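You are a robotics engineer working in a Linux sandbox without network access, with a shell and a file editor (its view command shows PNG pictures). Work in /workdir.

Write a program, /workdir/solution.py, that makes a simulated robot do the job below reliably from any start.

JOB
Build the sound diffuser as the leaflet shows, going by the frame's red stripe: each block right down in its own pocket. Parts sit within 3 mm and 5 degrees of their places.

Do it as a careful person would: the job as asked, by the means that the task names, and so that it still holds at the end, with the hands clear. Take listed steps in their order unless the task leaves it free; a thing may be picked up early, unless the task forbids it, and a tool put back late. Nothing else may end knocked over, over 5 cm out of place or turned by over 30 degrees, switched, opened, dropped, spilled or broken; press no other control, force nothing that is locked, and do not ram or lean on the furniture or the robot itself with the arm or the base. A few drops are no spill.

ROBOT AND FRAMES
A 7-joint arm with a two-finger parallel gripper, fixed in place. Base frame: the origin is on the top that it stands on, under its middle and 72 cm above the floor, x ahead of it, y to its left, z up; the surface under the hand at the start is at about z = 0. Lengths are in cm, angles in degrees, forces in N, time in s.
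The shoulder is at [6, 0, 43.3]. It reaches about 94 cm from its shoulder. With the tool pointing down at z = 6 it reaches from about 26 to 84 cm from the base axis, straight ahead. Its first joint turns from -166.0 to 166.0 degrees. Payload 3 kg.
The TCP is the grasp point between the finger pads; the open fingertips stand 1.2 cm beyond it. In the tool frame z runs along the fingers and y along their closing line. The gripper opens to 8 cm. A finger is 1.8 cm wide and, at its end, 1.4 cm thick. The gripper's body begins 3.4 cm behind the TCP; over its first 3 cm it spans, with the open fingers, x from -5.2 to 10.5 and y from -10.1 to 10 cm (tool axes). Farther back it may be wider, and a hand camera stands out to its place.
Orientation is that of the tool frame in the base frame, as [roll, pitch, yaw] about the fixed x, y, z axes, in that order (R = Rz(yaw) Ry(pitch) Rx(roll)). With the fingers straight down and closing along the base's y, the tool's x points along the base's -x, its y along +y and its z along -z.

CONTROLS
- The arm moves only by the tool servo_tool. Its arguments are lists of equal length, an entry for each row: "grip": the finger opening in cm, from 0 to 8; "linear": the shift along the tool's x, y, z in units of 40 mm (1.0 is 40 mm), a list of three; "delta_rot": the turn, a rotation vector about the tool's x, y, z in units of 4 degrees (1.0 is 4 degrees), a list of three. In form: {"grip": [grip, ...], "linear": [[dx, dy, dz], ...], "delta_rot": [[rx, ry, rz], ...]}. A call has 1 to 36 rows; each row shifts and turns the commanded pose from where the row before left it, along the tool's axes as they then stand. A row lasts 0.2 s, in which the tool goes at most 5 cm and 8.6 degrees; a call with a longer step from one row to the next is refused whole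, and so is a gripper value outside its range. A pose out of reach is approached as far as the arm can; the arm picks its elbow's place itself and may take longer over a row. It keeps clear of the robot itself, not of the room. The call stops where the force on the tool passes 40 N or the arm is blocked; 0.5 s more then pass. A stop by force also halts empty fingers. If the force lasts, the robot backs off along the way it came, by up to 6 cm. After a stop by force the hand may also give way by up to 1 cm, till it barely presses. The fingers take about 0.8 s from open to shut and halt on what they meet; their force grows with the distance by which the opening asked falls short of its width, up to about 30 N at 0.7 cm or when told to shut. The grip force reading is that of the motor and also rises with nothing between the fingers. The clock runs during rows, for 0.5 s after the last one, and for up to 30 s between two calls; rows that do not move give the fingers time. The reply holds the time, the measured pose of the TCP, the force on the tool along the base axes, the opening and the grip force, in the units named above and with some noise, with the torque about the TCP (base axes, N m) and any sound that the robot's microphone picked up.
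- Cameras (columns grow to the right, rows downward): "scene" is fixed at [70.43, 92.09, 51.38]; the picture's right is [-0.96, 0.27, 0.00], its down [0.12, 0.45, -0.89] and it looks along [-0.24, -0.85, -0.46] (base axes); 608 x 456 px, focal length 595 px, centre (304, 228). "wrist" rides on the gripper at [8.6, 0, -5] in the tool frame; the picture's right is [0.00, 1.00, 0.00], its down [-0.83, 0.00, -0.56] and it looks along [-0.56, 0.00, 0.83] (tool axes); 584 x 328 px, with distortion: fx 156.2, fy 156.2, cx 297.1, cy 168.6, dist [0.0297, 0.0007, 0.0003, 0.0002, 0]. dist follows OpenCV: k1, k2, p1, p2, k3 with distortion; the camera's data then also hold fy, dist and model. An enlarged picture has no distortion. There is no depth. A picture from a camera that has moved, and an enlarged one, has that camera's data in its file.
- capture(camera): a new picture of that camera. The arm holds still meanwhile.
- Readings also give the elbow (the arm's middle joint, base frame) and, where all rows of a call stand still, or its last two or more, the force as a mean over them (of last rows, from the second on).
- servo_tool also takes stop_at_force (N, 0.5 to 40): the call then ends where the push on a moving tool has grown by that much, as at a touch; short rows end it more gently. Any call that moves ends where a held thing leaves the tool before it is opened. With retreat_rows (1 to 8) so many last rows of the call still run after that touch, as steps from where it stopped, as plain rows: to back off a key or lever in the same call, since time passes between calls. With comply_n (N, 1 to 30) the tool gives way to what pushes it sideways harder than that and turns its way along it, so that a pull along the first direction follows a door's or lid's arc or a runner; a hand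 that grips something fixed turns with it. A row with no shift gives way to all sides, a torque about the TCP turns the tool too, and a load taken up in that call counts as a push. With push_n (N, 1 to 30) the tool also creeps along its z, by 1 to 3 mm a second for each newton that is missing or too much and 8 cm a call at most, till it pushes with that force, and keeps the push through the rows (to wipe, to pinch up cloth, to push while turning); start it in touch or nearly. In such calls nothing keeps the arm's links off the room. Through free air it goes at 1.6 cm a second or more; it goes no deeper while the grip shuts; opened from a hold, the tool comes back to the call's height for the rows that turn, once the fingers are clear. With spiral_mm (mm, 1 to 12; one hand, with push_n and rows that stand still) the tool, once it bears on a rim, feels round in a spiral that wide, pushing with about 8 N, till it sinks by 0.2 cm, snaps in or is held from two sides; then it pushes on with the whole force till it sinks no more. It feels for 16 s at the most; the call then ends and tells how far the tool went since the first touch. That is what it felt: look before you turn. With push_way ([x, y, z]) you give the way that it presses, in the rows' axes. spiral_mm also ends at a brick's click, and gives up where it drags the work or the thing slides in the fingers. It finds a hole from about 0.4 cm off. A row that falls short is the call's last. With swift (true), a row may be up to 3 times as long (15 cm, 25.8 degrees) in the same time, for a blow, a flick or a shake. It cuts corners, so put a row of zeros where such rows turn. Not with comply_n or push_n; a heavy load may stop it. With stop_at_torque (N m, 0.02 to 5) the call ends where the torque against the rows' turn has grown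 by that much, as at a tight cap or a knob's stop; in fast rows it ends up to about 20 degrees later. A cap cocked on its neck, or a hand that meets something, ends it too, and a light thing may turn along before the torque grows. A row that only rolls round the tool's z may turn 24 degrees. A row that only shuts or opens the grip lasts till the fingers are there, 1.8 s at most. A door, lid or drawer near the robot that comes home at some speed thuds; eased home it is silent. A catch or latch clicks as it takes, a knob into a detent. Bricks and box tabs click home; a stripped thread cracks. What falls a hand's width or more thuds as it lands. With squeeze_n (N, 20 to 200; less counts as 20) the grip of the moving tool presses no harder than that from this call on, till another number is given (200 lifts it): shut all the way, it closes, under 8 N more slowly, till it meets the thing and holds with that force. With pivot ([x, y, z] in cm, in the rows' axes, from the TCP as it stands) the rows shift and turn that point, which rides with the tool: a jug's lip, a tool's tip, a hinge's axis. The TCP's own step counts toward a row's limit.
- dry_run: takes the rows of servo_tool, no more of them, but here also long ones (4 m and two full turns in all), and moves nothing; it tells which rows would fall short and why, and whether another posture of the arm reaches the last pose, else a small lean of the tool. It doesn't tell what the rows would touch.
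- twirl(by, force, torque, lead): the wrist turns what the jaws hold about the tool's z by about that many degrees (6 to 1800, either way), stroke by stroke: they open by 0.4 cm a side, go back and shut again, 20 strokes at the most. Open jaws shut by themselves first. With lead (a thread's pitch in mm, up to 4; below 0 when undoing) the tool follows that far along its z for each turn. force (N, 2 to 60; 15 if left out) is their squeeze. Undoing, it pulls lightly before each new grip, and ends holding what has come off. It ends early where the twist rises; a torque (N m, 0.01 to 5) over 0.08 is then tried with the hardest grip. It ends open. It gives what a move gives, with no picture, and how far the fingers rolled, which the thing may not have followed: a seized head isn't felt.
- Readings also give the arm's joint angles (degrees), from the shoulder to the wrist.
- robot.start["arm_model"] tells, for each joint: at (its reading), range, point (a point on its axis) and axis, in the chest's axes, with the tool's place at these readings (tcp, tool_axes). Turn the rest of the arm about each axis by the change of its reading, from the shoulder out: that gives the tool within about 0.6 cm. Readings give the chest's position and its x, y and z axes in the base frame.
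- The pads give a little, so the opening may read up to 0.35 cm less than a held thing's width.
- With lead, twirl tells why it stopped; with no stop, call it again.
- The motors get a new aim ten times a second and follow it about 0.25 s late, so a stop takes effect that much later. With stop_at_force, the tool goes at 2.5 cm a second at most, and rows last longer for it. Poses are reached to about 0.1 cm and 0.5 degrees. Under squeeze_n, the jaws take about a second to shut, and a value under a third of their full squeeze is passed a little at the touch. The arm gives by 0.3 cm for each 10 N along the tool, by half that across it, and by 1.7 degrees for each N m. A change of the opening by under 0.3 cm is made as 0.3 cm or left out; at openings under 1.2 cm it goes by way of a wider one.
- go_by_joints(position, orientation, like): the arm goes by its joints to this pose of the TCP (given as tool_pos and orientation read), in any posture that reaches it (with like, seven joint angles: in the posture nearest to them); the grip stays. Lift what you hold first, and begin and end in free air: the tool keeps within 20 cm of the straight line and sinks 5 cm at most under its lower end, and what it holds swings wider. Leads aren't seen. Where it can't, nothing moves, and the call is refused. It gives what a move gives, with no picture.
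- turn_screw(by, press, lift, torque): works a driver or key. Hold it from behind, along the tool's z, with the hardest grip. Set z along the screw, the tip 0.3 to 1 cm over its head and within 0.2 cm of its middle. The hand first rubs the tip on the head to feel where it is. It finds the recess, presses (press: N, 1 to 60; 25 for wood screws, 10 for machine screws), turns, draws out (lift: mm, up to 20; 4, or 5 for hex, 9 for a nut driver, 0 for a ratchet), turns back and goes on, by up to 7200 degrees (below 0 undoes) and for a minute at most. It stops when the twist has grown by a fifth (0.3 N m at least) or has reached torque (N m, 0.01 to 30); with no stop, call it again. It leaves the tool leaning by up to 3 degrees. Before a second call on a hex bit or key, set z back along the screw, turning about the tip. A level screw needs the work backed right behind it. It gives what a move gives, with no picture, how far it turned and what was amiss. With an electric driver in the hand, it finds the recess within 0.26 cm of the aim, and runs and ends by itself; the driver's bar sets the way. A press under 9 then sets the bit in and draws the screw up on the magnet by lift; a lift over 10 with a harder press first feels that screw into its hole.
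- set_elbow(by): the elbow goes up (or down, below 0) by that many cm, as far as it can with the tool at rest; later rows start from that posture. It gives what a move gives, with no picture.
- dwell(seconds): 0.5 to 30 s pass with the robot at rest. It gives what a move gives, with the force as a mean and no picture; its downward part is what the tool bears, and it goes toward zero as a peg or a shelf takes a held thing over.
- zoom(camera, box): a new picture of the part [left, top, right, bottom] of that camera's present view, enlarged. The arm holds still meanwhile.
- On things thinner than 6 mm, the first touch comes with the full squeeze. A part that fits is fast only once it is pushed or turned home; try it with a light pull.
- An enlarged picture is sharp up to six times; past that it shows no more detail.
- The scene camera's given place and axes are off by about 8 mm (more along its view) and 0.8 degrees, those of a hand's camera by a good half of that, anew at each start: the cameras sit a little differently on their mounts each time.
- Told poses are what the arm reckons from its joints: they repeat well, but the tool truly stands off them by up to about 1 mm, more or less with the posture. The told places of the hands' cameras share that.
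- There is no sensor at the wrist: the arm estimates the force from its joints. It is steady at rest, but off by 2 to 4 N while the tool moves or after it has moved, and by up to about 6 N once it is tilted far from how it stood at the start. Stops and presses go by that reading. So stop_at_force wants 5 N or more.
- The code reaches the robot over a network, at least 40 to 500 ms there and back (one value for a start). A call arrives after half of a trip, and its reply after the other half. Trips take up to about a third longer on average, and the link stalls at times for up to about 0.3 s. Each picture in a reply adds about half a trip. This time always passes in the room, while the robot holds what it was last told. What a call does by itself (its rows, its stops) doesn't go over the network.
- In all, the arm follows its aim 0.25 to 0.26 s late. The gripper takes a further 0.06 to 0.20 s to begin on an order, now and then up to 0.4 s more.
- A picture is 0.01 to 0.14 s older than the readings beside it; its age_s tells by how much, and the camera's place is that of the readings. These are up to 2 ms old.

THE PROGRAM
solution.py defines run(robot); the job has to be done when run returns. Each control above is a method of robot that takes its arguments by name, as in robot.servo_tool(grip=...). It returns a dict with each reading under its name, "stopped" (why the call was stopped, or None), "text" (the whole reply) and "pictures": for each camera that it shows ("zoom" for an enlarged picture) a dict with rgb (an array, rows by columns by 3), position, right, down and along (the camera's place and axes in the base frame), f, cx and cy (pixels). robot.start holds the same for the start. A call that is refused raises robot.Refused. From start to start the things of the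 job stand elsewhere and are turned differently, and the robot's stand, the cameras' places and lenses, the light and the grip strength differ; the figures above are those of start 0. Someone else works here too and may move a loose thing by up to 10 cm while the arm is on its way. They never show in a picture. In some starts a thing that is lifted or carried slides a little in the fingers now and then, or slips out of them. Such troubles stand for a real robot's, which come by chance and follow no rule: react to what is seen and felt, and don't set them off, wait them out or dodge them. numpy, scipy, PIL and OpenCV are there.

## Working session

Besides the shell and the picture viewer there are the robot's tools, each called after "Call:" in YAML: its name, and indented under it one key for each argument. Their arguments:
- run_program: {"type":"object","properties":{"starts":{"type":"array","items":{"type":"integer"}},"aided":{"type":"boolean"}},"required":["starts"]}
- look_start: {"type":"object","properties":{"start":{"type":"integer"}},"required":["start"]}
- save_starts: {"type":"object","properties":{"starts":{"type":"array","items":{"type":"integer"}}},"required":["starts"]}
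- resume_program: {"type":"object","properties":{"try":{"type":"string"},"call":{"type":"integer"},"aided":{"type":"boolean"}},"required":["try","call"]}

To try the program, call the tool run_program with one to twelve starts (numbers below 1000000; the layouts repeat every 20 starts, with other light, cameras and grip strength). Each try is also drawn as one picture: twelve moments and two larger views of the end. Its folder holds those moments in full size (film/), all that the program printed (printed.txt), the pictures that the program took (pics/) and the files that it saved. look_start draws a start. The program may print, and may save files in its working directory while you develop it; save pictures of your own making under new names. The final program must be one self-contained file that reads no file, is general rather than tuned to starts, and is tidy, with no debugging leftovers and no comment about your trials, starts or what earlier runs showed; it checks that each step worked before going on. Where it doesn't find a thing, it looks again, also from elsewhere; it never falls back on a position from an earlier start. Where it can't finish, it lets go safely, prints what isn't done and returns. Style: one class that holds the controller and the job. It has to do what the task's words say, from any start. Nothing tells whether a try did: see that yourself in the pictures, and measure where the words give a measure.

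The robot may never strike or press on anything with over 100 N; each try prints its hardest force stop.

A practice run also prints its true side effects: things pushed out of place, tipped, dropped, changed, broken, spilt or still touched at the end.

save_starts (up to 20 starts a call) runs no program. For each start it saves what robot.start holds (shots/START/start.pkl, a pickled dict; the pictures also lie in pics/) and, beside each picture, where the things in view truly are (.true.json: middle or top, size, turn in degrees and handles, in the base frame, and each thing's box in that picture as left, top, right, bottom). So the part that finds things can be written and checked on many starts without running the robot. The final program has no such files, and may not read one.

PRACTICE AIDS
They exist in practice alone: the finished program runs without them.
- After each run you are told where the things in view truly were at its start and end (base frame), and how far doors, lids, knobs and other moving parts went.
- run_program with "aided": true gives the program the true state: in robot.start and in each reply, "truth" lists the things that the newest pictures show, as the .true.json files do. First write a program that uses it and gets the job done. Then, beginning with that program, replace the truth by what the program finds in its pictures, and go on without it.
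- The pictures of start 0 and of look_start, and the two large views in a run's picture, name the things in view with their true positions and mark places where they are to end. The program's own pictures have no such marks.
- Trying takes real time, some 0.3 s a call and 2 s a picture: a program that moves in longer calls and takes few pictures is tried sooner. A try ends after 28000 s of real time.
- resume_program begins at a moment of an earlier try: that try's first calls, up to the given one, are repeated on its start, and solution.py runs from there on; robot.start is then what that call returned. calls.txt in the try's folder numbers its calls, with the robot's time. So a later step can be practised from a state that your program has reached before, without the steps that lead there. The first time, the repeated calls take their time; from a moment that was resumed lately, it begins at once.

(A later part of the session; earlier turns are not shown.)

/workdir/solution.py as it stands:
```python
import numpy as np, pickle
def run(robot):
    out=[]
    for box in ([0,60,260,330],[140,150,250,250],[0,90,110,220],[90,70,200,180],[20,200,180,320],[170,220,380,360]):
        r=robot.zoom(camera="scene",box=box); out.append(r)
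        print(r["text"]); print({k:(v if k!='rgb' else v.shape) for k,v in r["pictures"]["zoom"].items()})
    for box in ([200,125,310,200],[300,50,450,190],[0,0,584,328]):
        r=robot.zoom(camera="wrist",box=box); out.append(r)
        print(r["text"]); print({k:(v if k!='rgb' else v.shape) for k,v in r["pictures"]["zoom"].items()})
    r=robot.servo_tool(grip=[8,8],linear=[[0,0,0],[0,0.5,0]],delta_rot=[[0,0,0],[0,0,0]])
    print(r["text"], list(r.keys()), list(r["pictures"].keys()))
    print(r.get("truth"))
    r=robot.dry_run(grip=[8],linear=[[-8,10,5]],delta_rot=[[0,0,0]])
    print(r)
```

```bash
cd /workdir; ls -R runs/002_start0; cut -c1-400 runs/002_start0/printed.txt | head -60; tail -20 runs/002_start0/printed.txt | cut -c1-500; cat runs/002_start0/calls.txt
```

```text
runs/002_start0:
calls.txt
film
film.png
pics
printed.txt
solution.py

runs/002_start0/film:
00_0s.png
01_0s.png
02_0s.png
03_6s.png
04_6s.png
05_6s.png
06_6s.png
07_6s.png
08_6s.png
09_7s.png
10_7s.png
11_7s.png

runs/002_start0/pics:
000_scene.json
000_scene.png
000_wrist.json
000_wrist.png
001_zoom.json
001_zoom.png
002_zoom.json
002_zoom.png
003_zoom.json
003_zoom.png
004_zoom.json
004_zoom.png
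005_zoom.json
005_zoom.png
006_zoom.json
006_zoom.png
007_zoom.json
007_zoom.png
008_zoom.json
008_zoom.png
009_zoom.json
009_zoom.png
1.69 times; it has an f, cx and cy of its own
{'position': array([70.43, 92.09, 51.38]), 'right': array([-0.9632,  0.2686,  0.    ]), 'down': array([ 0.1247,  0.4471, -0.8857]), 'along': array([-0.2379, -0.8532, -0.4642]), 'f': 1004.2, 'cx': 513.4, 'cy': 283.7, 'age_s': 0.026, 'rgb': (456, 608, 3)}
4.56 times; it has an f, cx and cy of its own
{'position': array([70.43, 92.09, 51.38]), 'right': array([-0.9632,  0.2686,  0.    ]), 'down': array([ 0.1247,  0.4471, -0.8857]), 'along': array([-0.2379, -0.8532, -0.4642]), 'f': 2711.3, 'cx': 801.0, 'cy': 355.7, 'age_s': 0.047, 'rgb': (456, 608, 3)}
3.51 times; it has an f, cx and cy of its own
{'position': array([70.43, 92.09, 51.38]), 'right': array([-0.9632,  0.2686,  0.    ]), 'down': array([ 0.1247,  0.4471, -0.8857]), 'along': array([-0.2379, -0.8532, -0.4642]), 'f': 2085.6, 'cx': 1066.3, 'cy': 484.1, 'age_s': 0.051, 'rgb': (456, 608, 3)}
4.15 times; it has an f, cx and cy of its own
{'position': array([70.43, 92.09, 51.38]), 'right': array([-0.9632,  0.2686,  0.    ]), 'down': array([ 0.1247,  0.4471, -0.8857]), 'along': array([-0.2379, -0.8532, -0.4642]), 'f': 2464.8, 'cx': 963.1, 'cy': 655.0, 'age_s': 0.022, 'rgb': (456, 608, 3)}
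3.80 times; it has an f, cx and cy of its own
{'position': array([70.43, 92.09, 51.38]), 'right': array([-0.9632,  0.2686,  0.    ]), 'down': array([ 0.1247,  0.4471, -0.8857]), 'along': array([-0.2379, -0.8532, -0.4642]), 'f': 2259.4, 'cx': 1079.2, 'cy': 106.4, 'age_s': 0.036, 'rgb': (456, 608, 3)}
2.90 times; it has an f, cx and cy of its own
{'position': array([70.43, 92.09, 51.38]), 'right': array([-0.9632,  0.2686,  0.    ]), 'down': array([ 0.1247,  0.4471, -0.8857]), 'along': array([-0.2379, -0.8532, -0.4642]), 'f': 1721.5, 'cx': 388.0, 'cy': 48.5, 'age_s': 0.03, 'rgb': (456, 608, 3)}
4.38 times; it has an f, cx and cy of its own
{'position': array([39.75, -2.71, 37.65]), 'right': array([2.3e-03, 1.0e+00, 9.0e-04]), 'down': array([ 0.8262, -0.0024,  0.5635]), 'along': array([ 5.635e-01, -5.000e-04, -8.262e-01]), 'f': 683.6, 'cx': 473.7, 'cy': 190.1, 'age_s': 0.048, 'rgb': (327, 584, 3)}
2.37 times; it has an f, cx and cy of its own
{'position': array([39.75, -2.71, 37.65]), 'right': array([2.3e-03, 1.0e+00, 9.0e-04]), 'down': array([ 0.8262, -0.0024,  0.5635]), 'along': array([ 5.635e-01, -5.000e-04, -8.262e-01]), 'f': 370.2, 'cx': 112.4, 'cy': 276.6, 'age_s': 0.045, 'rgb': (327, 584, 3)}
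1.03 times; it has an f, cx and cy of its own
{'position': array([39.75, -2.71, 37.65]), 'right': array([2.3e-03, 1.0e+00, 9.0e-04]), 'down': array([ 0.8262, -0.0024,  0.5635]), 'along': array([ 5.635e-01, -5.000e-04, -8.262e-01]), 'f': 160.8, 'cx': 296.2, 'cy': 168.0, 'age_s': 0.043, 'rgb': (327, 584, 3)}
time_s: 6.2
tool_pos: [48.48, -0.73, 32.59]
orientation: [-179.9, 0.1, 179.9]
ft_force: [0.0, -0.3, -1.5]
ft_torque: [0.0, 0.05, 0.05]
width: 8.0
gripper_force: 0.0
joint angles: [0.4, -11.9, -1.4, 149.2, -0.5, 42.5, -0.5]
elbow: [7.62, -0.21, 75.91]
joints allow a turn about the tool's z of: [120.0, -250.0]
chest position: [0.01, -0.0, 43.31]
chest axes: [[1.0, 0.0, 0.0], [0.0, 1.0, 0.0], [0.0, 0.0, 1.0]] ['stopped', 'text', 'time_s', 'tool_pos', 'orientation', 'ft_force', 'ft_torque', 'width', 'gripper_force', 'joint angles', 'elbow', "joints allow a turn about the tool's z of", 'chest position', 'chest axes', 'truth', 'pictures'] []
[{'name': 'teal diffuser block', 'centre': [75.8, 18.9, 4.5], 'size': [3.4, 3.4, 6.6], 'yaw': -140.0, 'tilt': 0, 'foot_top_z': [1.2, 7.8]}, {'name': 'cream diffuser block', 'centre': [40.7, -6.5, 2.5], 'size': [3.4, 3.4, 2.6], 'yaw': -133.0, 'tilt': 0, 'foot_top_z': [1.2, 3.8]}, {'name': 'brown diffuser block', 'centre': [66.2, 28.6, 5.5], 'size': [3.4, 3.4, 8.6], 'yaw': -137.0, 'tilt': 0, 'foot_t
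{'stopped': None, 'text': 'would fall short: row 1 (row 1: the arm is stretched; short by 4.6 cm and 0.0 degrees; no clear posture reaches the last pose from here)', 'would fall short': 'row 1 (row 1: the arm is stretched; short by 4.6 cm and 0.0 degrees; no clear posture reaches the last pose from here)', 'truth': [{'name': 'teal diffuser block', 'centre': [75.8, 18.9, 4.5], 'size': [3.4, 3.4, 6.
4.38 times; it has an f, cx and cy of its own
{'position': array([39.75, -2.71, 37.65]), 'right': array([2.3e-03, 1.0e+00, 9.0e-04]), 'down': array([ 0.8262, -0.0024,  0.5635]), 'along': array([ 5.635e-01, -5.000e-04, -8.262e-01]), 'f': 683.6, 'cx': 473.7, 'cy': 190.1, 'age_s': 0.048, 'rgb': (327, 584, 3)}
2.37 times; it has an f, cx and cy of its own
{'position': array([39.75, -2.71, 37.65]), 'right': array([2.3e-03, 1.0e+00, 9.0e-04]), 'down': array([ 0.8262, -0.0024,  0.5635]), 'along': array([ 5.635e-01, -5.000e-04, -8.262e-01]), 'f': 370.2, 'cx': 112.4, 'cy': 276.6, 'age_s': 0.045, 'rgb': (327, 584, 3)}
1.03 times; it has an f, cx and cy of its own
{'position': array([39.75, -2.71, 37.65]), 'right': array([2.3e-03, 1.0e+00, 9.0e-04]), 'down': array([ 0.8262, -0.0024,  0.5635]), 'along': array([ 5.635e-01, -5.000e-04, -8.262e-01]), 'f': 160.8, 'cx': 296.2, 'cy': 168.0, 'age_s': 0.043, 'rgb': (327, 584, 3)}
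time_s: 6.2
tool_pos: [48.48, -0.73, 32.59]
orientation: [-179.9, 0.1, 179.9]
ft_force: [0.0, -0.3, -1.5]
ft_torque: [0.0, 0.05, 0.05]
width: 8.0
gripper_force: 0.0
joint angles: [0.4, -11.9, -1.4, 149.2, -0.5, 42.5, -0.5]
elbow: [7.62, -0.21, 75.91]
joints allow a turn about the tool's z of: [120.0, -250.0]
chest position: [0.01, -0.0, 43.31]
chest axes: [[1.0, 0.0, 0.0], [0.0, 1.0, 0.0], [0.0, 0.0, 1.0]] ['stopped', 'text', 'time_s', 'tool_pos', 'orientation', 'ft_force', 'ft_torque', 'width', 'gripper_force', 'joint angles', 'elbow', "joints allow a turn about the tool's z of", 'chest position', 'chest axes', 'truth', 'pictures'] []
[{'name': 'teal diffuser block', 'centre': [75.8, 18.9, 4.5], 'size': [3.4, 3.4, 6.6], 'yaw': -140.0, 'tilt': 0, 'foot_top_z': [1.2, 7.8]}, {'name': 'cream diffuser block', 'centre': [40.7, -6.5, 2.5], 'size': [3.4, 3.4, 2.6], 'yaw': -133.0, 'tilt': 0, 'foot_top_z': [1.2, 3.8]}, {'name': 'brown diffuser block', 'centre': [66.2, 28.6, 5.5], 'size': [3.4, 3.4, 8.6], 'yaw': -137.0, 'tilt': 0, 'foot_top_z': [1.2, 9.8]}, {'name': 'orange diffuser block', 'centre': [76.7, 28.0, 3.5], 'size': [3.4, 3.4
{'stopped': None, 'text': 'would fall short: row 1 (row 1: the arm is stretched; short by 4.6 cm and 0.0 degrees; no clear posture reaches the last pose from here)', 'would fall short': 'row 1 (row 1: the arm is stretched; short by 4.6 cm and 0.0 degrees; no clear posture reaches the last pose from here)', 'truth': [{'name': 'teal diffuser block', 'centre': [75.8, 18.9, 4.5], 'size': [3.4, 3.4, 6.6], 'yaw': -140.0, 'tilt': 0, 'foot_top_z': [1.2, 7.8]}, {'name': 'cream diffuser block', 'centre': 
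1 0.2 s zoom
2 0.8 s zoom
3 1.3 s zoom
4 1.9 s zoom
5 2.4 s zoom
6 3.0 s zoom
7 3.6 s zoom
8 4.2 s zoom
9 4.8 s zoom
10 6.2 s servo_tool
11 6.6 s dry_run
```

View /workdir/runs/002_start0/film.png

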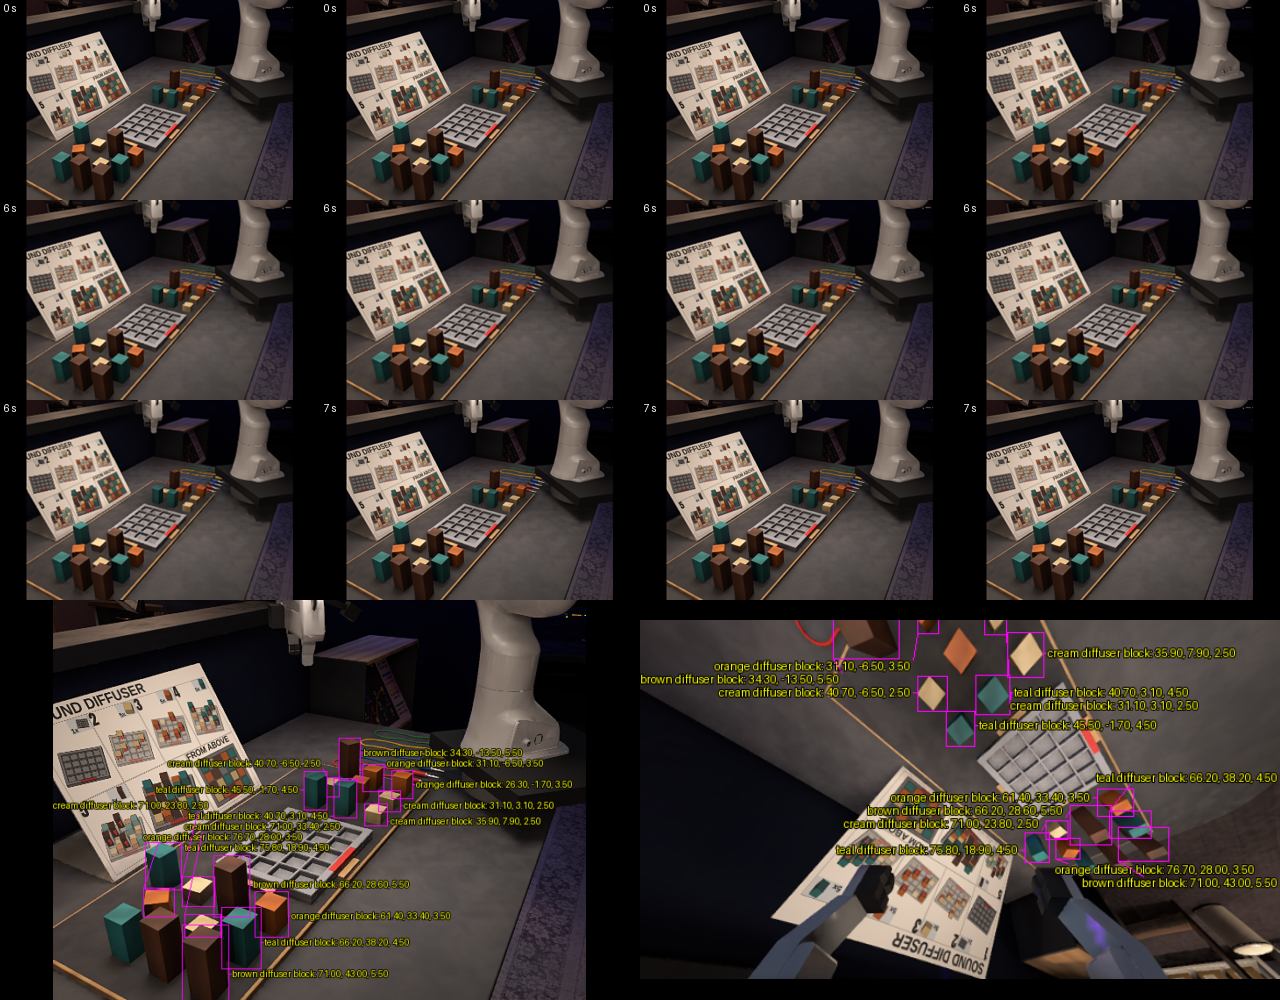

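```bash
cd /workdir; python3 -c "
import numpy as np
from PIL import Image
L=lambda i: np.array(Image.open(f'runs/002_start0/pics/{i:03d}_zoom.png').convert('RGB'))
a=np.vstack([np.hstack([L(1),L(2),L(3)]),np.hstack([L(4),L(5),L(6)])])
b=np.hstack([L(7),L(8),L(9)]); b=np.pad(b,((0,0),(0,a.shape[1]-b.shape[1]),(0,0)))
Image.fromarray(np.vstack([a,b])).save('dev/z.png')"
```

```text
(no output)
```

View /workdir/dev/z.png

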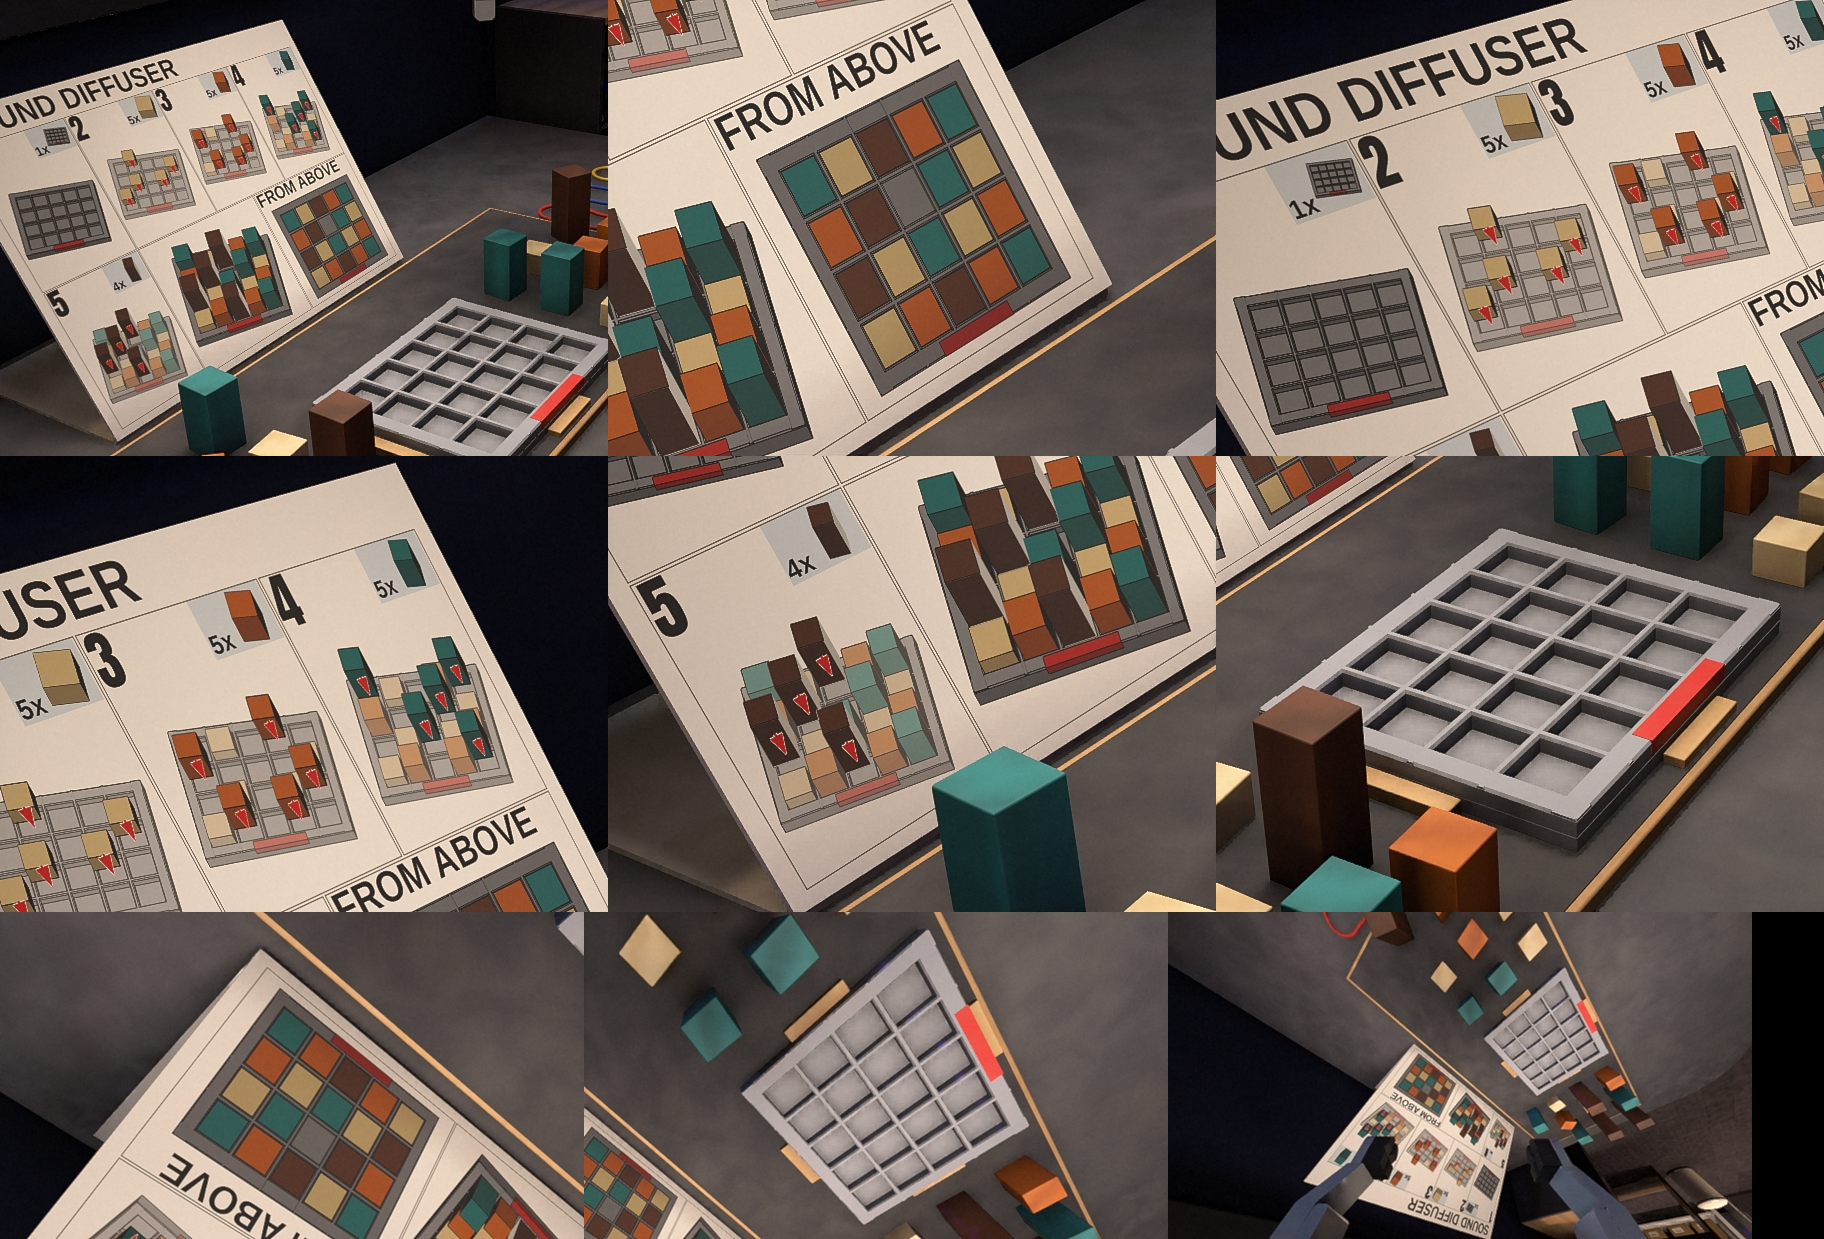

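```bash
cd /workdir; python3 -c "
import pickle,numpy as np,json
for s in range(20):
    d=pickle.load(open(f'shots/{s}/start.pkl','rb'))
    m=d['arm_model']; P=np.array(m['point']);t=np.array(m['tcp'])
    w=d['pictures']['wrist']
    print(s,d['chest position'],d['joint angles'],P[0],np.round([np.linalg.norm(P[3]-P[0]),np.linalg.norm(P[4]-P[3]),np.linalg.norm(t-P[4]),np.linalg.norm(t-P[6])],2), np.round(w['position']-d['tool_pos'],2),w['along'])
for s in (2,18):
  for t in json.load(open(f'shots/{s}/pics/000_scene.true.json'))['things']: print(s,t['name'][:6],t['centre'],t['yaw'],t['tilt'],round(np.hypot(t['centre'][0]-6,t['centre'][1]),1))
"
python3 -c "
import pickle,numpy as np
from PIL import Image
ims=[]
for s in (18,17,7):
    d=pickle.load(open(f'/workdir/shots/{s}/start.pkl','rb'))
    a=d['pictures']['scene']['rgb']; b=d['pictures']['wrist']['rgb']
    c=np.zeros((456+328,608,3),np.uint8); c[:456]=a; c[456:,:584]=b
    ims.append(c)
Image.fromarray(np.hstack(ims)).save('/workdir/dev/z.png')"
```

```text
0 [0.01, -0.0, 43.31] [-0.8, -11.8, -3.0, 149.1, -0.9, 42.6, -3.0] [6. 0. 0.] [32.66 39.28 22.49 10.  ] [-8.74  0.1   5.07] [ 5.635e-01 -5.000e-04 -8.262e-01]
1 [0.02, -0.02, 43.3] [24.3, 3.3, 1.2, 135.1, -0.1, 41.6, 25.6] [6. 0. 0.] [32.66 39.27 22.49 10.  ] [-8.7   0.07  5.08] [ 5.618e-01  4.000e-04 -8.273e-01]
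2 [0.0, 0.02, 43.3] [5.4, -10.5, 2.0, 149.5, 0.6, 40.9, 6.9] [6. 0. 0.] [32.67 39.28 22.5  10.  ] [-8.57  0.09  5.08] [ 0.5642  0.     -0.8257]
3 [0.01, -0.0, 43.3] [64.3, -1.6, 2.5, 151.2, 0.4, 30.4, 66.4] [6. 0. 0.] [32.67 39.29 22.49 10.  ] [-8.61  0.08  5.09] [ 5.620e-01  4.000e-04 -8.271e-01]
4 [-0.0, -0.0, 43.31] [56.4, -16.0, 1.5, 148.7, 0.6, 47.4, 57.5] [6. 0. 0.] [32.66 39.28 22.49 10.  ] [-8.45 -0.04  4.92] [ 5.625e-01  6.000e-04 -8.268e-01]
5 [0.0, 0.01, 43.31] [69.9, -11.6, 1.6, 143.9, 0.4, 47.7, 71.3] [6. 0. 0.] [32.67 39.28 22.49 10.  ] [-8.58  0.09  5.09] [ 5.628e-01  4.000e-04 -8.266e-01]
6 [-0.0, -0.01, 43.29] [-23.2, 4.9, 19.2, 140.7, -2.7, 34.8, -1.8] [6. 0. 0.] [32.66 39.27 22.49 10.  ] [-8.71  0.02  5.09] [ 5.621e-01  8.000e-04 -8.271e-01]
7 [-0.0, -0.02, 43.29] [37.3, -5.2, 2.0, 155.6, 0.2, 29.7, 38.7] [6. 0. 0.] [32.67 39.28 22.49 10.  ] [-8.57  0.06  5.08] [ 0.5611  0.0011 -0.8278]
8 [0.01, 0.0, 43.31] [15.3, -15.1, 2.1, 146.6, 0.7, 48.5, 16.8] [6. 0. 0.] [32.66 39.27 22.49 10.  ] [-8.67  0.05  5.08] [ 0.5626 -0.0009 -0.8267]
9 [-0.0, -0.01, 43.31] [68.4, -6.4, 3.7, 141.8, 0.6, 44.6, 71.7] [6. 0. 0.] [32.66 39.28 22.49 10.  ] [-8.64 -0.08  5.06] [ 0.5625 -0.0025 -0.8267]
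10 [-0.01, 0.03, 43.31] [25.7, -1.9, 1.3, 132.3, 0.1, 49.5, 27.0] [6. 0. 0.] [32.66 39.28 22.49 10.  ] [-8.72 -0.02  5.08] [ 0.5623 -0.     -0.8269]
11 [-0.01, 0.01, 43.3] [60.4, -11.4, 1.1, 149.7, 0.3, 41.7, 61.2] [6. 0. 0.] [32.66 39.28 22.49 10.  ] [-8.7  -0.02  5.07] [ 0.5622  0.0012 -0.8271]
12 [-0.01, -0.01, 43.3] [29.3, 2.2, 0.4, 135.1, 0.0, 42.8, 29.6] [6. 0. 0.] [32.66 39.27 22.5  10.  ] [-8.7   0.01  5.07] [ 5.608e-01  8.000e-04 -8.279e-01]
13 [0.01, -0.01, 43.3] [11.9, -0.1, 0.0, 145.3, 0.0, 34.8, 11.9] [6. 0. 0.] [32.66 39.28 22.49 10.  ] [-8.6  -0.09  5.05] [ 5.625e-01  4.000e-04 -8.268e-01]
14 [-0.01, 0.0, 43.3] [40.2, 4.6, 0.6, 133.6, -0.1, 41.8, 40.8] [6. 0. 0.] [32.66 39.28 22.5  10.  ] [-8.56  0.09  5.09] [ 5.633e-01 -4.000e-04 -8.262e-01]
15 [0.0, -0.0, 43.27] [64.9, -4.1, 2.9, 150.8, 0.4, 33.3, 67.5] [6. 0. 0.] [32.67 39.28 22.5  10.  ] [-8.62  0.08  5.06] [ 5.623e-01 -1.000e-04 -8.269e-01]
16 [0.0, -0.02, 43.31] [28.0, 2.6, 0.0, 134.6, 0.0, 42.8, 28.0] [6. 0. 0.] [32.66 39.28 22.5  10.  ] [-8.53 -0.03  5.06] [ 5.624e-01  7.000e-04 -8.269e-01]
17 [-0.01, 0.0, 43.29] [53.7, -3.1, 2.1, 147.2, 0.2, 35.9, 55.7] [6. 0. 0.] [32.67 39.28 22.49 10.  ] [-8.7  -0.06  5.06] [ 0.5624 -0.002  -0.8269]
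18 [0.02, -0.01, 43.31] [-45.3, 1.8, 41.0, 146.9, -2.5, 31.9, -2.4] [6. 0. 0.] [32.66 39.27 22.49 10.  ] [-8.68  0.08  5.11] [ 0.5607  0.0017 -0.828 ]
19 [-0.02, 0.02, 43.31] [68.1, -11.1, 2.3, 155.1, 0.8, 36.0, 69.8] [6. 0. 0.] [32.66 39.27 22.5  10.  ] [-8.69 -0.02  5.09] [ 0.5616  0.0011 -0.8274]
2 teal d [79.3, 22.5, 4.5] -140.0 0 76.7
2 cream  [44.3, -3.0, 2.5] -133.0 0 38.4
2 brown  [69.7, 32.1, 5.5] -137.0 0 71.3
2 orange [79.3, 32.1, 3.5] -130.0 0 80.0
2 teal d [69.7, 41.7, 4.5] -134.0 0 76.1
2 orange [34.6, -3.0, 3.5] -138.0 0 28.8
2 brown  [40.7, -12.5, 5.5] -20.0 0 36.9
2 teal d [44.3, 6.6, 4.5] -135.0 0 38.9
2 cream  [34.6, 6.6, 2.5] -139.0 0 29.4
2 brown  [74.5, 46.5, 5.5] -132.0 0 82.8
2 cream  [74.5, 36.9, 2.5] -136.0 0 77.8
2 teal d [49.1, 1.8, 4.5] -140.0 0 43.1
2 cream  [39.5, 11.5, 2.5] -133.0 0 35.4
2 orange [29.8, 1.8, 3.5] -137.0 0 23.9
2 cream  [74.5, 27.3, 2.5] -130.0 0 73.7
2 orange [64.9, 36.9, 3.5] -134.0 0 69.5
18 teal d [79.3, 22.5, 4.5] -140.0 0 76.7
18 cream  [44.3, -3.0, 2.5] -133.0 0 38.4
18 brown  [69.7, 32.1, 5.5] -137.0 0 71.3
18 orange [79.3, 32.1, 3.5] -130.0 0 80.0
18 teal d [70.1, 42.9, 4.5] 91.0 0 77.1
18 orange [34.6, -3.0, 3.5] -138.0 0 28.8
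18 brown  [33.5, -23.0, 2.2] 145.0 90 35.9
18 teal d [44.3, 6.6, 4.5] -135.0 0 38.9
18 cream  [34.6, 6.6, 2.5] -139.0 0 29.4
18 brown  [74.5, 46.5, 5.5] -132.0 0 82.8
18 cream  [74.5, 36.9, 2.5] -136.0 0 77.8
18 teal d [51.6, -0.3, 4.5] -61.0 0 45.6
18 cream  [39.5, 11.5, 2.5] -133.0 0 35.4
18 orange [29.8, 1.8, 3.5] -137.0 0 23.9
18 cream  [74.5, 27.3, 2.5] -130.0 0 73.7
18 orange [64.9, 36.9, 3.5] -134.0 0 69.5
```

View /workdir/dev/z.png

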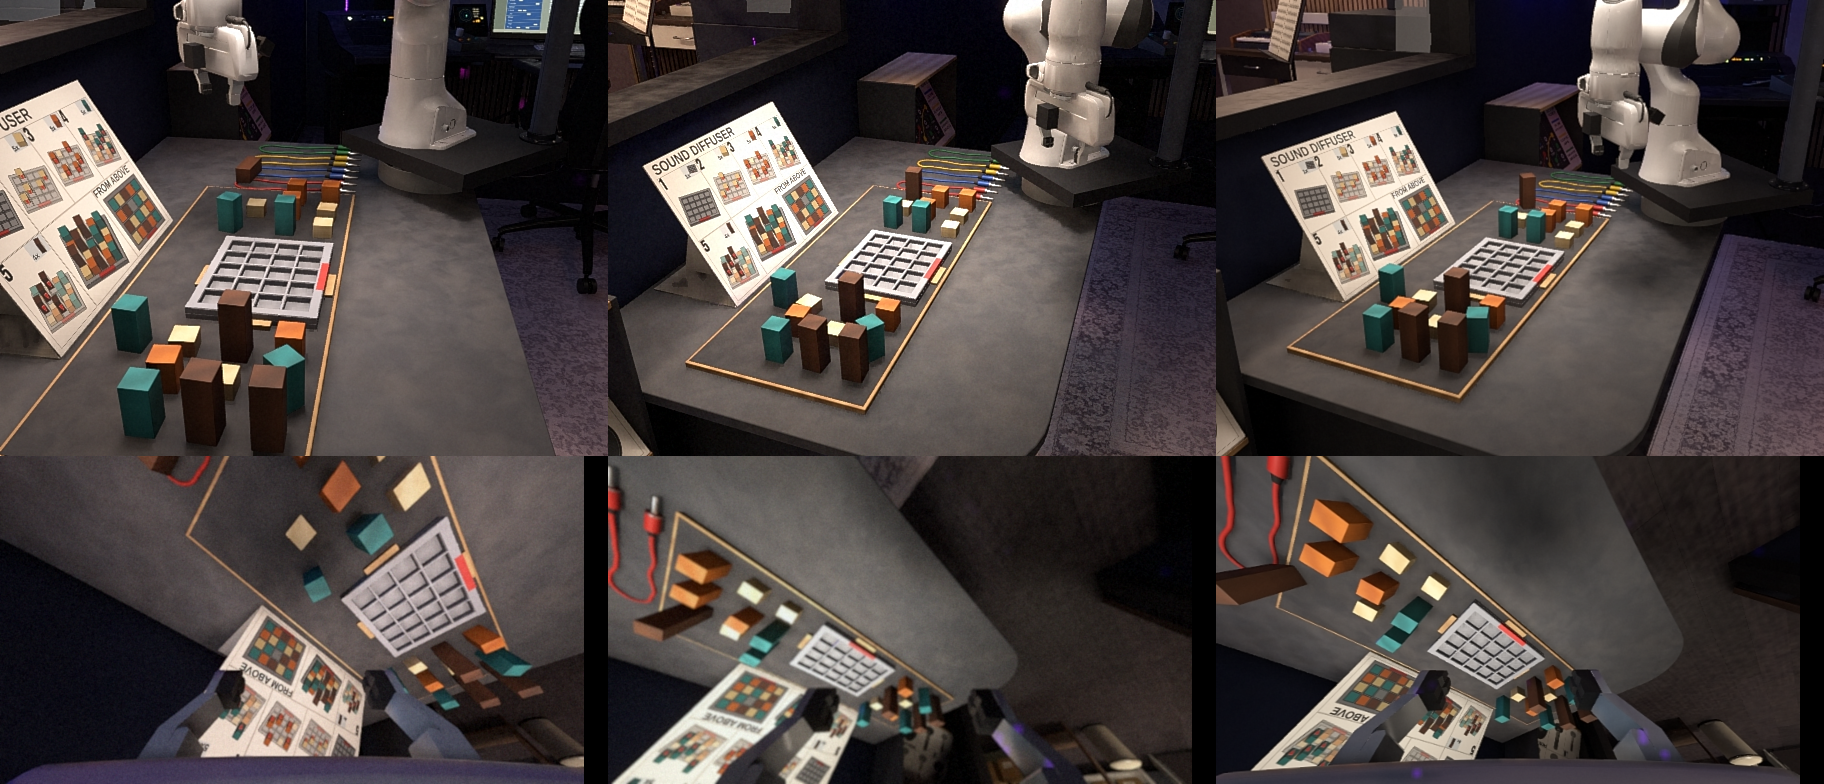

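```bash
cd /workdir; cat > dev/mini.py <<'EOF'
import numpy as np, pickle
from scipy.spatial.transform import Rotation as Rot
def Rdown(yaw,tilt=0.0):
    """tool x points to azimuth yaw; tilt>0 leans the fingers toward tool x"""
    a=np.radians(yaw); x=np.array([np.cos(a),np.sin(a),0]); z=np.array([0,0,-1.0])
    return np.column_stack([x,np.cross(z,x),z])@Rot.from_euler('y',tilt,degrees=True).as_matrix()
class M:
    def __init__(s,robot):
        s.r=robot; s.g=8.0; s.log=[]; s.take(robot.start); s.log.append(('start',robot.start,robot.start))
    def take(s,r):
        s.last=r; s.p=np.array(r['tool_pos'],float); s.R=Rot.from_euler('xyz',r['orientation'],degrees=True).as_matrix()
    def rows(s,p,R,step=4.0,turn=8.0):
        rv=Rot.from_matrix(s.R.T@R).as_rotvec(degrees=True); d=np.array(p,float)-s.p
        n=max(1,int(np.ceil(max(np.linalg.norm(d)/step,np.linalg.norm(rv)/turn))))
        lin=[];rot=[]
        for i in range(n):
            Ri=s.R@Rot.from_rotvec(rv*i/n,degrees=True).as_matrix()
            lin.append((Ri.T@d/n/4).tolist()); rot.append((rv/n/4).tolist())
        return lin,rot
    def go(s,p,R,step=4.0,**kw):
        lin,rot=s.rows(p,R,step)
        r=s.r.servo_tool(grip=[s.g]*len(lin),linear=lin,delta_rot=rot,**kw); s.take(r)
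        print('go',np.round(p,2),'err',np.round(s.p-p,2),np.round(Rot.from_matrix(R.T@s.R).as_rotvec(degrees=True),2),r['joint angles'],r['ft_force'],r['width'],r['stopped'],r['time_s'])
        return r
    def grip(s,g,**kw):
        s.g=g; r=s.r.servo_tool(grip=[g],linear=[[0,0,0]],delta_rot=[[0,0,0]],**kw); s.take(r)
        print('grip',g,r['width'],r['gripper_force'],r['tool_pos'],r['ft_force'],r['time_s']); return r
    def dry(s,p,R):
        lin,rot=s.rows(p,R,10,20)
        return s.r.dry_run(grip=[s.g]*len(lin),linear=lin,delta_rot=rot)['text']
    def cap(s,cam,tag=''):
        r=s.r.capture(camera=cam); s.log.append((tag,r,s.last)); return r['pictures'][cam]
    def zoom(s,cam,box,tag=''):
        r=s.r.zoom(camera=cam,box=[float(b) for b in box]); s.log.append((tag,r,s.last)); return r['pictures']['zoom']
    def zoom_at(s,cam,pic,P,rad,tag=''):
        d=np.array(P)-pic['position']; z=d@pic['along']; u=pic['cx']+pic['f']*(d@pic['right'])/z; v=pic['cy']+pic['f']*(d@pic['down'])/z
        h=pic['f']*rad/z; H,W=pic['rgb'].shape[:2]
        return s.zoom(cam,[max(0,u-h),max(0,v-h),min(W,u+h),min(H,v+h)],tag)
    def save(s): pickle.dump(s.log,open('log.pkl','wb'))
EOF
cat dev/mini.py > solution.py; cat >> solution.py <<'EOF'
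def run(robot):
    m=M(robot); sc=robot.start['pictures']['scene']
    m.go([48,25,32],Rdown(180)); m.go([48,25,32],Rdown(180))
    for i in range(3): m.grip(8)
    r=robot.capture(camera='wrist'); print(r.keys(),r['text'])
    C=np.array([54.5,19.0,2.5])
    for yaw in (225,180,135,90,45,10):
        R=Rdown(yaw)
        p=C+[0,0,20]+R[:,0]*0
        m.go(p,R); w=m.cap('wrist',f'w{yaw}'); m.zoom_at('wrist',w,C,14,f'f{yaw}')
    az=np.degrees(np.arctan2(sc['position'][1]-52,sc['position'][0]-55))
    m.go([55,52,30],Rdown(az))
    for yaw in (az,az+90,az+180):
        m.go([55,52,27],Rdown(yaw)); m.zoom_at('scene',sc,[55,52,33],13,f'g{yaw-az:.0f}')
    m.go([55,40,25],Rdown(135)); m.go([60,35,22],Rdown(45))
    for P in ([84.1,36.9,7.6],[82.9,35.7,7.6],[79.3,41.7,9.6],[74.5,46.5,9.6],[79.3,32.1,5.5],[74.5,36.9,3.6]):
        for t in (0,10,20,30,40,50):
            print(P,t,m.dry(P,Rdown(45,t)))
    m.save()
EOF
```

```text
(no output)
```

Call:
run_program:
  starts: [2]

```text
start 2: the program ran to its end; ended at 38 s after 69 calls; force stops 0; side effects: none; picture: runs/003_start2/film.png
truly, at the start (base frame, cm): teal diffuser block middle [79.3, 22.5, 4.5], turned -140.0 degrees; cream diffuser block middle [44.3, -3.0, 2.5], turned -133.0 degrees; brown diffuser block middle [69.7, 32.1, 5.5], turned -137.0 degrees; orange diffuser block middle [79.3, 32.1, 3.5], turned -130.0 degrees; teal diffuser block middle [69.7, 41.7, 4.5], turned -134.0 degrees; orange diffuser block middle [34.6, -3.0, 3.5], turned -138.0 degrees; brown diffuser block middle [40.7, -12.5, 5.5], turned -20.0 degrees; teal diffuser block middle [44.3, 6.6, 4.5], turned -135.0 degrees; cream diffuser block middle [34.6, 6.6, 2.5], turned -139.0 degrees;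 brown diffuser block middle [74.5, 46.5, 5.5], turned -132.0 degrees; cream diffuser block middle [74.5, 36.9, 2.5], turned -136.0 degrees; teal diffuser block middle [49.1, 1.8, 4.5], turned -140.0 degrees; cream diffuser block middle [39.5, 11.5, 2.5], turned -133.0 degrees; orange diffuser block middle [29.8, 1.8, 3.5], turned -137.0 degrees; cream diffuser block middle [74.5, 27.3, 2.5], turned -130.0 degrees; orange diffuser block middle [64.9, 36.9, 3.5], turned -134.0 degrees
truly, at the end (base frame, cm): teal diffuser block middle [79.3, 22.5, 4.5], turned -140.0 degrees; cream diffuser block middle [44.3, -3.0, 2.5], turned -133.0 degrees; brown diffuser block middle [69.7, 32.1, 5.5], turned -137.0 degrees; orange diffuser block middle [79.3, 32.1, 3.5], turned -130.0 degrees; teal diffuser block middle [69.7, 41.7, 4.5], turned -134.0 degrees; orange diffuser block middle [34.6, -3.0, 3.5], turned -138.0 degrees; brown diffuser block middle [40.7, -12.5, 5.5], turned -20.0 degrees; teal diffuser block middle [44.3, 6.6, 4.5], turned -135.0 degrees; cream diffuser block middle [34.6, 6.6, 2.5], turned -139.0 degrees; brown diffuser block middle [74.5, 46.5, 5.5], turned -132.0 degrees; cream diffuser block middle [74.5, 36.9, 2.5], turned -136.0 degrees; teal diffuser block middle [49.1, 1.8, 4.5], turned -140.0 degrees; cream diffuser block middle [39.5, 11.5, 2.5], turned -133.0 degrees; orange diffuser block middle [29.8, 1.8, 3.5], turned -137.0 degrees; cream diffuser block middle [74.5, 27.3, 2.5], turned -130.0 degrees; orange diffuser block middle [64.9, 36.9, 3.5], turned -134.0 degrees
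50 every row is in reach
[74.5, 46.5, 9.6] 0 would fall short: row 1, 2, 3 (row 1: joint 7 at its end (1 is at the shoulder); short by 7.4 cm and 4.0 degrees; no clear posture reaches the last pose from here)
[74.5, 46.5, 9.6] 10 would fall short: row 1, 2, 3 (row 1: joint 7 at its end (1 is at the shoulder); short by 7.4 cm and 4.0 degrees; no clear posture reaches the last pose from here)
[74.5, 46.5, 9.6] 20 would fall short: row 1, 2, 3 (row 1: joint 7 at its end (1 is at the shoulder); short by 7.4 cm and 8.0 degrees; another posture of the arm reaches the last pose)
[74.5, 46.5, 9.6] 30 would fall short: row 1, 2, 3 (row 1: joint 7 at its end (1 is at the shoulder); short by 7.3 cm and 10.0 degrees; another posture of the arm reaches the last pose)
[74.5, 46.5, 9.6] 40 would fall short: row 1, 2, 3 (row 1: joint 7 at its end (1 is at the shoulder); short by 7.2 cm and 13.0 degrees; another posture of the arm reaches the last pose)
[74.5, 46.5, 9.6] 50 would fall short: row 1 (row 1: joint 7 at its end (1 is at the shoulder); short by 6.6 cm and 15.0 degrees; another posture of the arm reaches the last pose)
[79.3, 32.1, 5.5] 0 would fall short: row 1, 2, 3 (row 1: joint 7 at its end (1 is at the shoulder); short by 8.4 cm and 4.0 degrees; no clear posture reaches the last pose from here)
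[79.3, 32.1, 5.5] 10 would fall short: row 1, 2, 3 (row 1: joint 7 at its end (1 is at the shoulder); short by 8.1 cm and 4.0 degrees; another posture of the arm reaches the last pose)
[79.3, 32.1, 5.5] 20 would fall short: row 1, 2, 3 (row 1: joint 7 at its end (1 is at the shoulder); short by 6.2 cm and 6.0 degrees; another posture of the arm reaches the last pose)
[79.3, 32.1, 5.5] 30 every row is in reach
[79.3, 32.1, 5.5] 40 every row is in reach
[79.3, 32.1, 5.5] 50 every row is in reach
[74.5, 36.9, 3.6] 0 would fall short: row 1, 2, 3 (row 1: joint 2, 7 at its end (1 is at the shoulder); short by 7.1 cm and 4.0 degrees; another posture of the arm reaches the last pose)
[74.5, 36.9, 3.6] 10 would fall short: row 1, 2, 3 (row 1: joint 7 at its end (1 is at the shoulder); short by 7.7 cm and 4.0 degrees; another posture of the arm reaches the last pose)
[74.5, 36.9, 3.6] 20 would fall short: row 1, 2, 3 (row 1: joint 7 at its end (1 is at the shoulder); short by 7.4 cm and 7.0 degrees; another posture of the arm reaches the last pose)
[74.5, 36.9, 3.6] 30 every row is in reach
[74.5, 36.9, 3.6] 40 every row is in reach
[74.5, 36.9, 3.6] 50 every row is in reach
```

```bash
cd /workdir; cut -c1-220 runs/003_start2/printed.txt | head -42; ls runs/003_start2 runs/003_start2/pics | head -20; python3 -c "
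import pickle,numpy as np
from PIL import Image
L=pickle.load(open('runs/003_start2/log.pkl','rb'))
g=[r['pictures']['zoom']['rgb'] for t,r,_ in L if t[0]=='g']
Image.fromarray(np.hstack(g)).save('dev/z.png')
w=[r['pictures']['wrist']['rgb'][:327] for t,r,_ in L if t[0]=='w']
f=[r['pictures']['zoom']['rgb'] for t,r,_ in L if t[0]=='f']
Image.fromarray(np.vstack([np.hstack(w[:3]),np.hstack(f[:3]),np.hstack(w[3:]),np.hstack(f[3:])])).save('dev/z2.png')
"
```

```text
go [48 25 32] err [-0.07  0.12  0.04] [0.2 0.  0.1] [15.5, -0.9, 15.5, 137.6, 0.1, 43.4, 31.0] [-0.4, 0.1, -0.8] 8.0 None 1.6
go [48 25 32] err [ 0.07 -0.1   0.03] [-0.  -0.1 -0. ] [15.3, -1.0, 15.3, 137.7, 0.4, 43.2, 30.3] [-0.2, -0.2, -1.8] 8.0 None 2.4
grip 8 8.0 0.1 [48.09, 24.87, 32.01] [-1.0, -0.6, -1.5] 3.2
grip 8 8.0 0.0 [48.09, 24.87, 32.01] [-0.9, -0.6, -1.4] 4.1
grip 8 8.0 0.0 [48.09, 24.87, 32.01] [-1.0, -0.5, -1.4] 4.9
dict_keys(['stopped', 'text', 'taken', 'pictures']) taken
go [54.5 19.  22.5] err [ 0.    0.04 -0.08] [-0.2 -0.1 -0.3] [7.9, 15.6, 13.0, 133.3, -6.1, 31.5, -19.7] [-0.4, 0.1, -0.9] 8.0 None 7.0
go [54.5 19.  22.5] err [-0.05  0.01  0.08] [ 0.  -0.1  0.3] [15.2, 15.1, 6.0, 133.5, -3.2, 31.4, 24.0] [-1.5, 0.4, -1.7] 8.0 None 9.3
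go [54.5 19.  22.5] err [ 0.07  0.06 -0.02] [-0.  -0.1 -0.2] [21.9, 15.3, -0.4, 133.3, 0.0, 31.4, 66.3] [-0.8, 0.7, -0.1] 8.0 None 11.6
go [54.5 19.  22.5] err [ 0.01 -0.03 -0.03] [ 0.  -0.1  0.3] [28.7, 15.3, -7.0, 133.4, 3.4, 31.5, 109.3] [-0.2, -1.1, -1.0] 8.0 None 13.8
go [54.5 19.  22.5] err [-0.01 -0.05  0.07] [ 0.5  0.1 -0.2] [91.0, 42.3, -69.5, 129.0, 56.4, 49.9, 118.6] [-0.8, 0.1, -1.1] 8.0 None 16.0
go [54.5 19.  22.5] err [-0.07 -0.02  0.05] [  0.22   0.06 -24.8 ] [100.1, 87.8, -89.2, 126.6, 88.9, 88.2, 118.7] [-0.2, 0.1, -2.1] 8.0 None 17.8
go [55 52 30] err [ -0.54 -31.47  -7.07] [ 0.12 -0.08 23.15] [100.6, 98.8, -93.7, 125.5, 95.1, 98.2, 119.1] [-0.7, -1.3, -2.5] 8.0 None 19.3
go [55 52 27] err [ -0.48 -29.7   -3.76] [ 0.42  0.49 20.85] [101.1, 98.7, -94.2, 124.2, 95.5, 98.6, 118.7] [-1.2, 1.3, -1.9] 8.0 None 20.3
go [55 52 27] err [ 0.03 -0.09 -0.06] [ 0.3  -0.3   0.05] [95.0, 81.5, -86.8, 80.3, 80.7, 88.2, 45.3] [-0.8, 1.0, -1.4] 8.0 None 23.9
go [55 52 27] err [-0.04  0.09  0.15] [-0.3  -0.2  -0.15] [94.7, 78.6, -84.0, 80.4, 78.1, 86.2, -44.7] [-0.1, -0.6, -1.9] 8.0 None 27.2
go [55 40 25] err [-0.1  0.  -0.1] [-0.4 -0.1  0.3] [102.1, 81.8, -87.4, 103.3, 82.8, 85.3, 44.5] [0.0, 1.1, 0.1] 8.0 None 30.8
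go [60 35 22] err [-0.5   0.66  0.48] [  0.09  -0.11 -10.6 ] [94.5, 89.2, -89.4, 100.2, 89.3, 89.4, 118.7] [-0.7, 0.4, -1.6] 8.0 None 33.6
[84.1, 36.9, 7.6] 0 would fall short: row 1, 2, 3 (row 1: joint 7 at its end (1 is at the shoulder); short by 9.4 cm and 4.0 degrees; no clear posture reaches the last pose from here)
[84.1, 36.9, 7.6] 10 would fall short: row 1, 2, 3 (row 1: joint 7 at its end (1 is at the shoulder); short by 9.3 cm and 4.0 degrees; no clear posture reaches the last pose from here)
[84.1, 36.9, 7.6] 20 would fall short: row 1, 2, 3 (row 1: joint 7 at its end (1 is at the shoulder); short by 9.2 cm and 7.0 degrees; no clear posture reaches the last pose from here)
[84.1, 36.9, 7.6] 30 would fall short: row 1, 2, 3 (row 1: joint 7 at its end (1 is at the shoulder); short by 8.4 cm and 9.0 degrees; no clear posture reaches the last pose from here)
[84.1, 36.9, 7.6] 40 every row is in reach
[84.1, 36.9, 7.6] 50 every row is in reach
[82.9, 35.7, 7.6] 0 would fall short: row 1, 2, 3 (row 1: joint 2, 7 at its end (1 is at the shoulder); short by 8.2 cm and 4.0 degrees; no clear posture reaches the last pose from here)
[82.9, 35.7, 7.6] 10 would fall short: row 1, 2, 3 (row 1: joint 7 at its end (1 is at the shoulder); short by 8.9 cm and 4.0 degrees; no clear posture reaches the last pose from here)
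[82.9, 35.7, 7.6] 20 would fall short: row 1, 2, 3 (row 1: joint 7 at its end (1 is at the shoulder); short by 8.7 cm and 7.0 degrees; no clear posture reaches the last pose from here)
[82.9, 35.7, 7.6] 30 would fall short: row 1, 2, 3 (row 1: joint 7 at its end (1 is at the shoulder); short by 7.7 cm and 9.0 degrees; another posture of the arm reaches the last pose)
[82.9, 35.7, 7.6] 40 every row is in reach
[82.9, 35.7, 7.6] 50 every row is in reach
[79.3, 41.7, 9.6] 0 would fall short: row 1, 2, 3 (row 1: joint 7 at its end (1 is at the shoulder); short by 8.0 cm and 4.0 degrees; no clear posture reaches the last pose from here)
[79.3, 41.7, 9.6] 10 would fall short: row 1, 2, 3 (row 1: joint 7 at its end (1 is at the shoulder); short by 7.9 cm and 5.0 degrees; no clear posture reaches the last pose from here)
[79.3, 41.7, 9.6] 20 would fall short: row 1, 2, 3 (row 1: joint 7 at its end (1 is at the shoulder); short by 7.9 cm and 8.0 degrees; another posture of the arm reaches the last pose)
[79.3, 41.7, 9.6] 30 would fall short: row 1, 2, 3 (row 1: joint 7 at its end (1 is at the shoulder); short by 7.8 cm and 10.0 degrees; another posture of the arm reaches the last pose)
[79.3, 41.7, 9.6] 40 would fall short: row 1 (row 1: joint 7 at its end (1 is at the shoulder); short by 7.1 cm and 12.0 degrees; another posture of the arm reaches the last pose)
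[79.3, 41.7, 9.6] 50 every row is in reach
[74.5, 46.5, 9.6] 0 would fall short: row 1, 2, 3 (row 1: joint 7 at its end (1 is at the shoulder); short by 7.4 cm and 4.0 degrees; no clear posture reaches the last pose from here)
[74.5, 46.5, 9.6] 10 would fall short: row 1, 2, 3 (row 1: joint 7 at its end (1 is at the shoulder); short by 7.4 cm and 4.0 degrees; no clear posture reaches the last pose from here)
[74.5, 46.5, 9.6] 20 would fall short: row 1, 2, 3 (row 1: joint 7 at its end (1 is at the shoulder); short by 7.4 cm and 8.0 degrees; another posture of the arm reaches the last pose)
[74.5, 46.5, 9.6] 30 would fall short: row 1, 2, 3 (row 1: joint 7 at its end (1 is at the shoulder); short by 7.3 cm and 10.0 degrees; another posture of the arm reaches the last pose)
[74.5, 46.5, 9.6] 40 would fall short: row 1, 2, 3 (row 1: joint 7 at its end (1 is at the shoulder); short by 7.2 cm and 13.0 degrees; another posture of the arm reaches the last pose)
[74.5, 46.5, 9.6] 50 would fall short: row 1 (row 1: joint 7 at its end (1 is at the shoulder); short by 6.6 cm and 15.0 degrees; another posture of the arm reaches the last pose)
runs/003_start2:
calls.txt
film
film.png
log.pkl
pics
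printed.txt
solution.py

runs/003_start2/pics:
000_scene.json
000_scene.png
000_wrist.json
000_wrist.png
006_wrist.json
006_wrist.png
009_wrist.json
009_wrist.png
010_zoom.json
010_zoom.png
```

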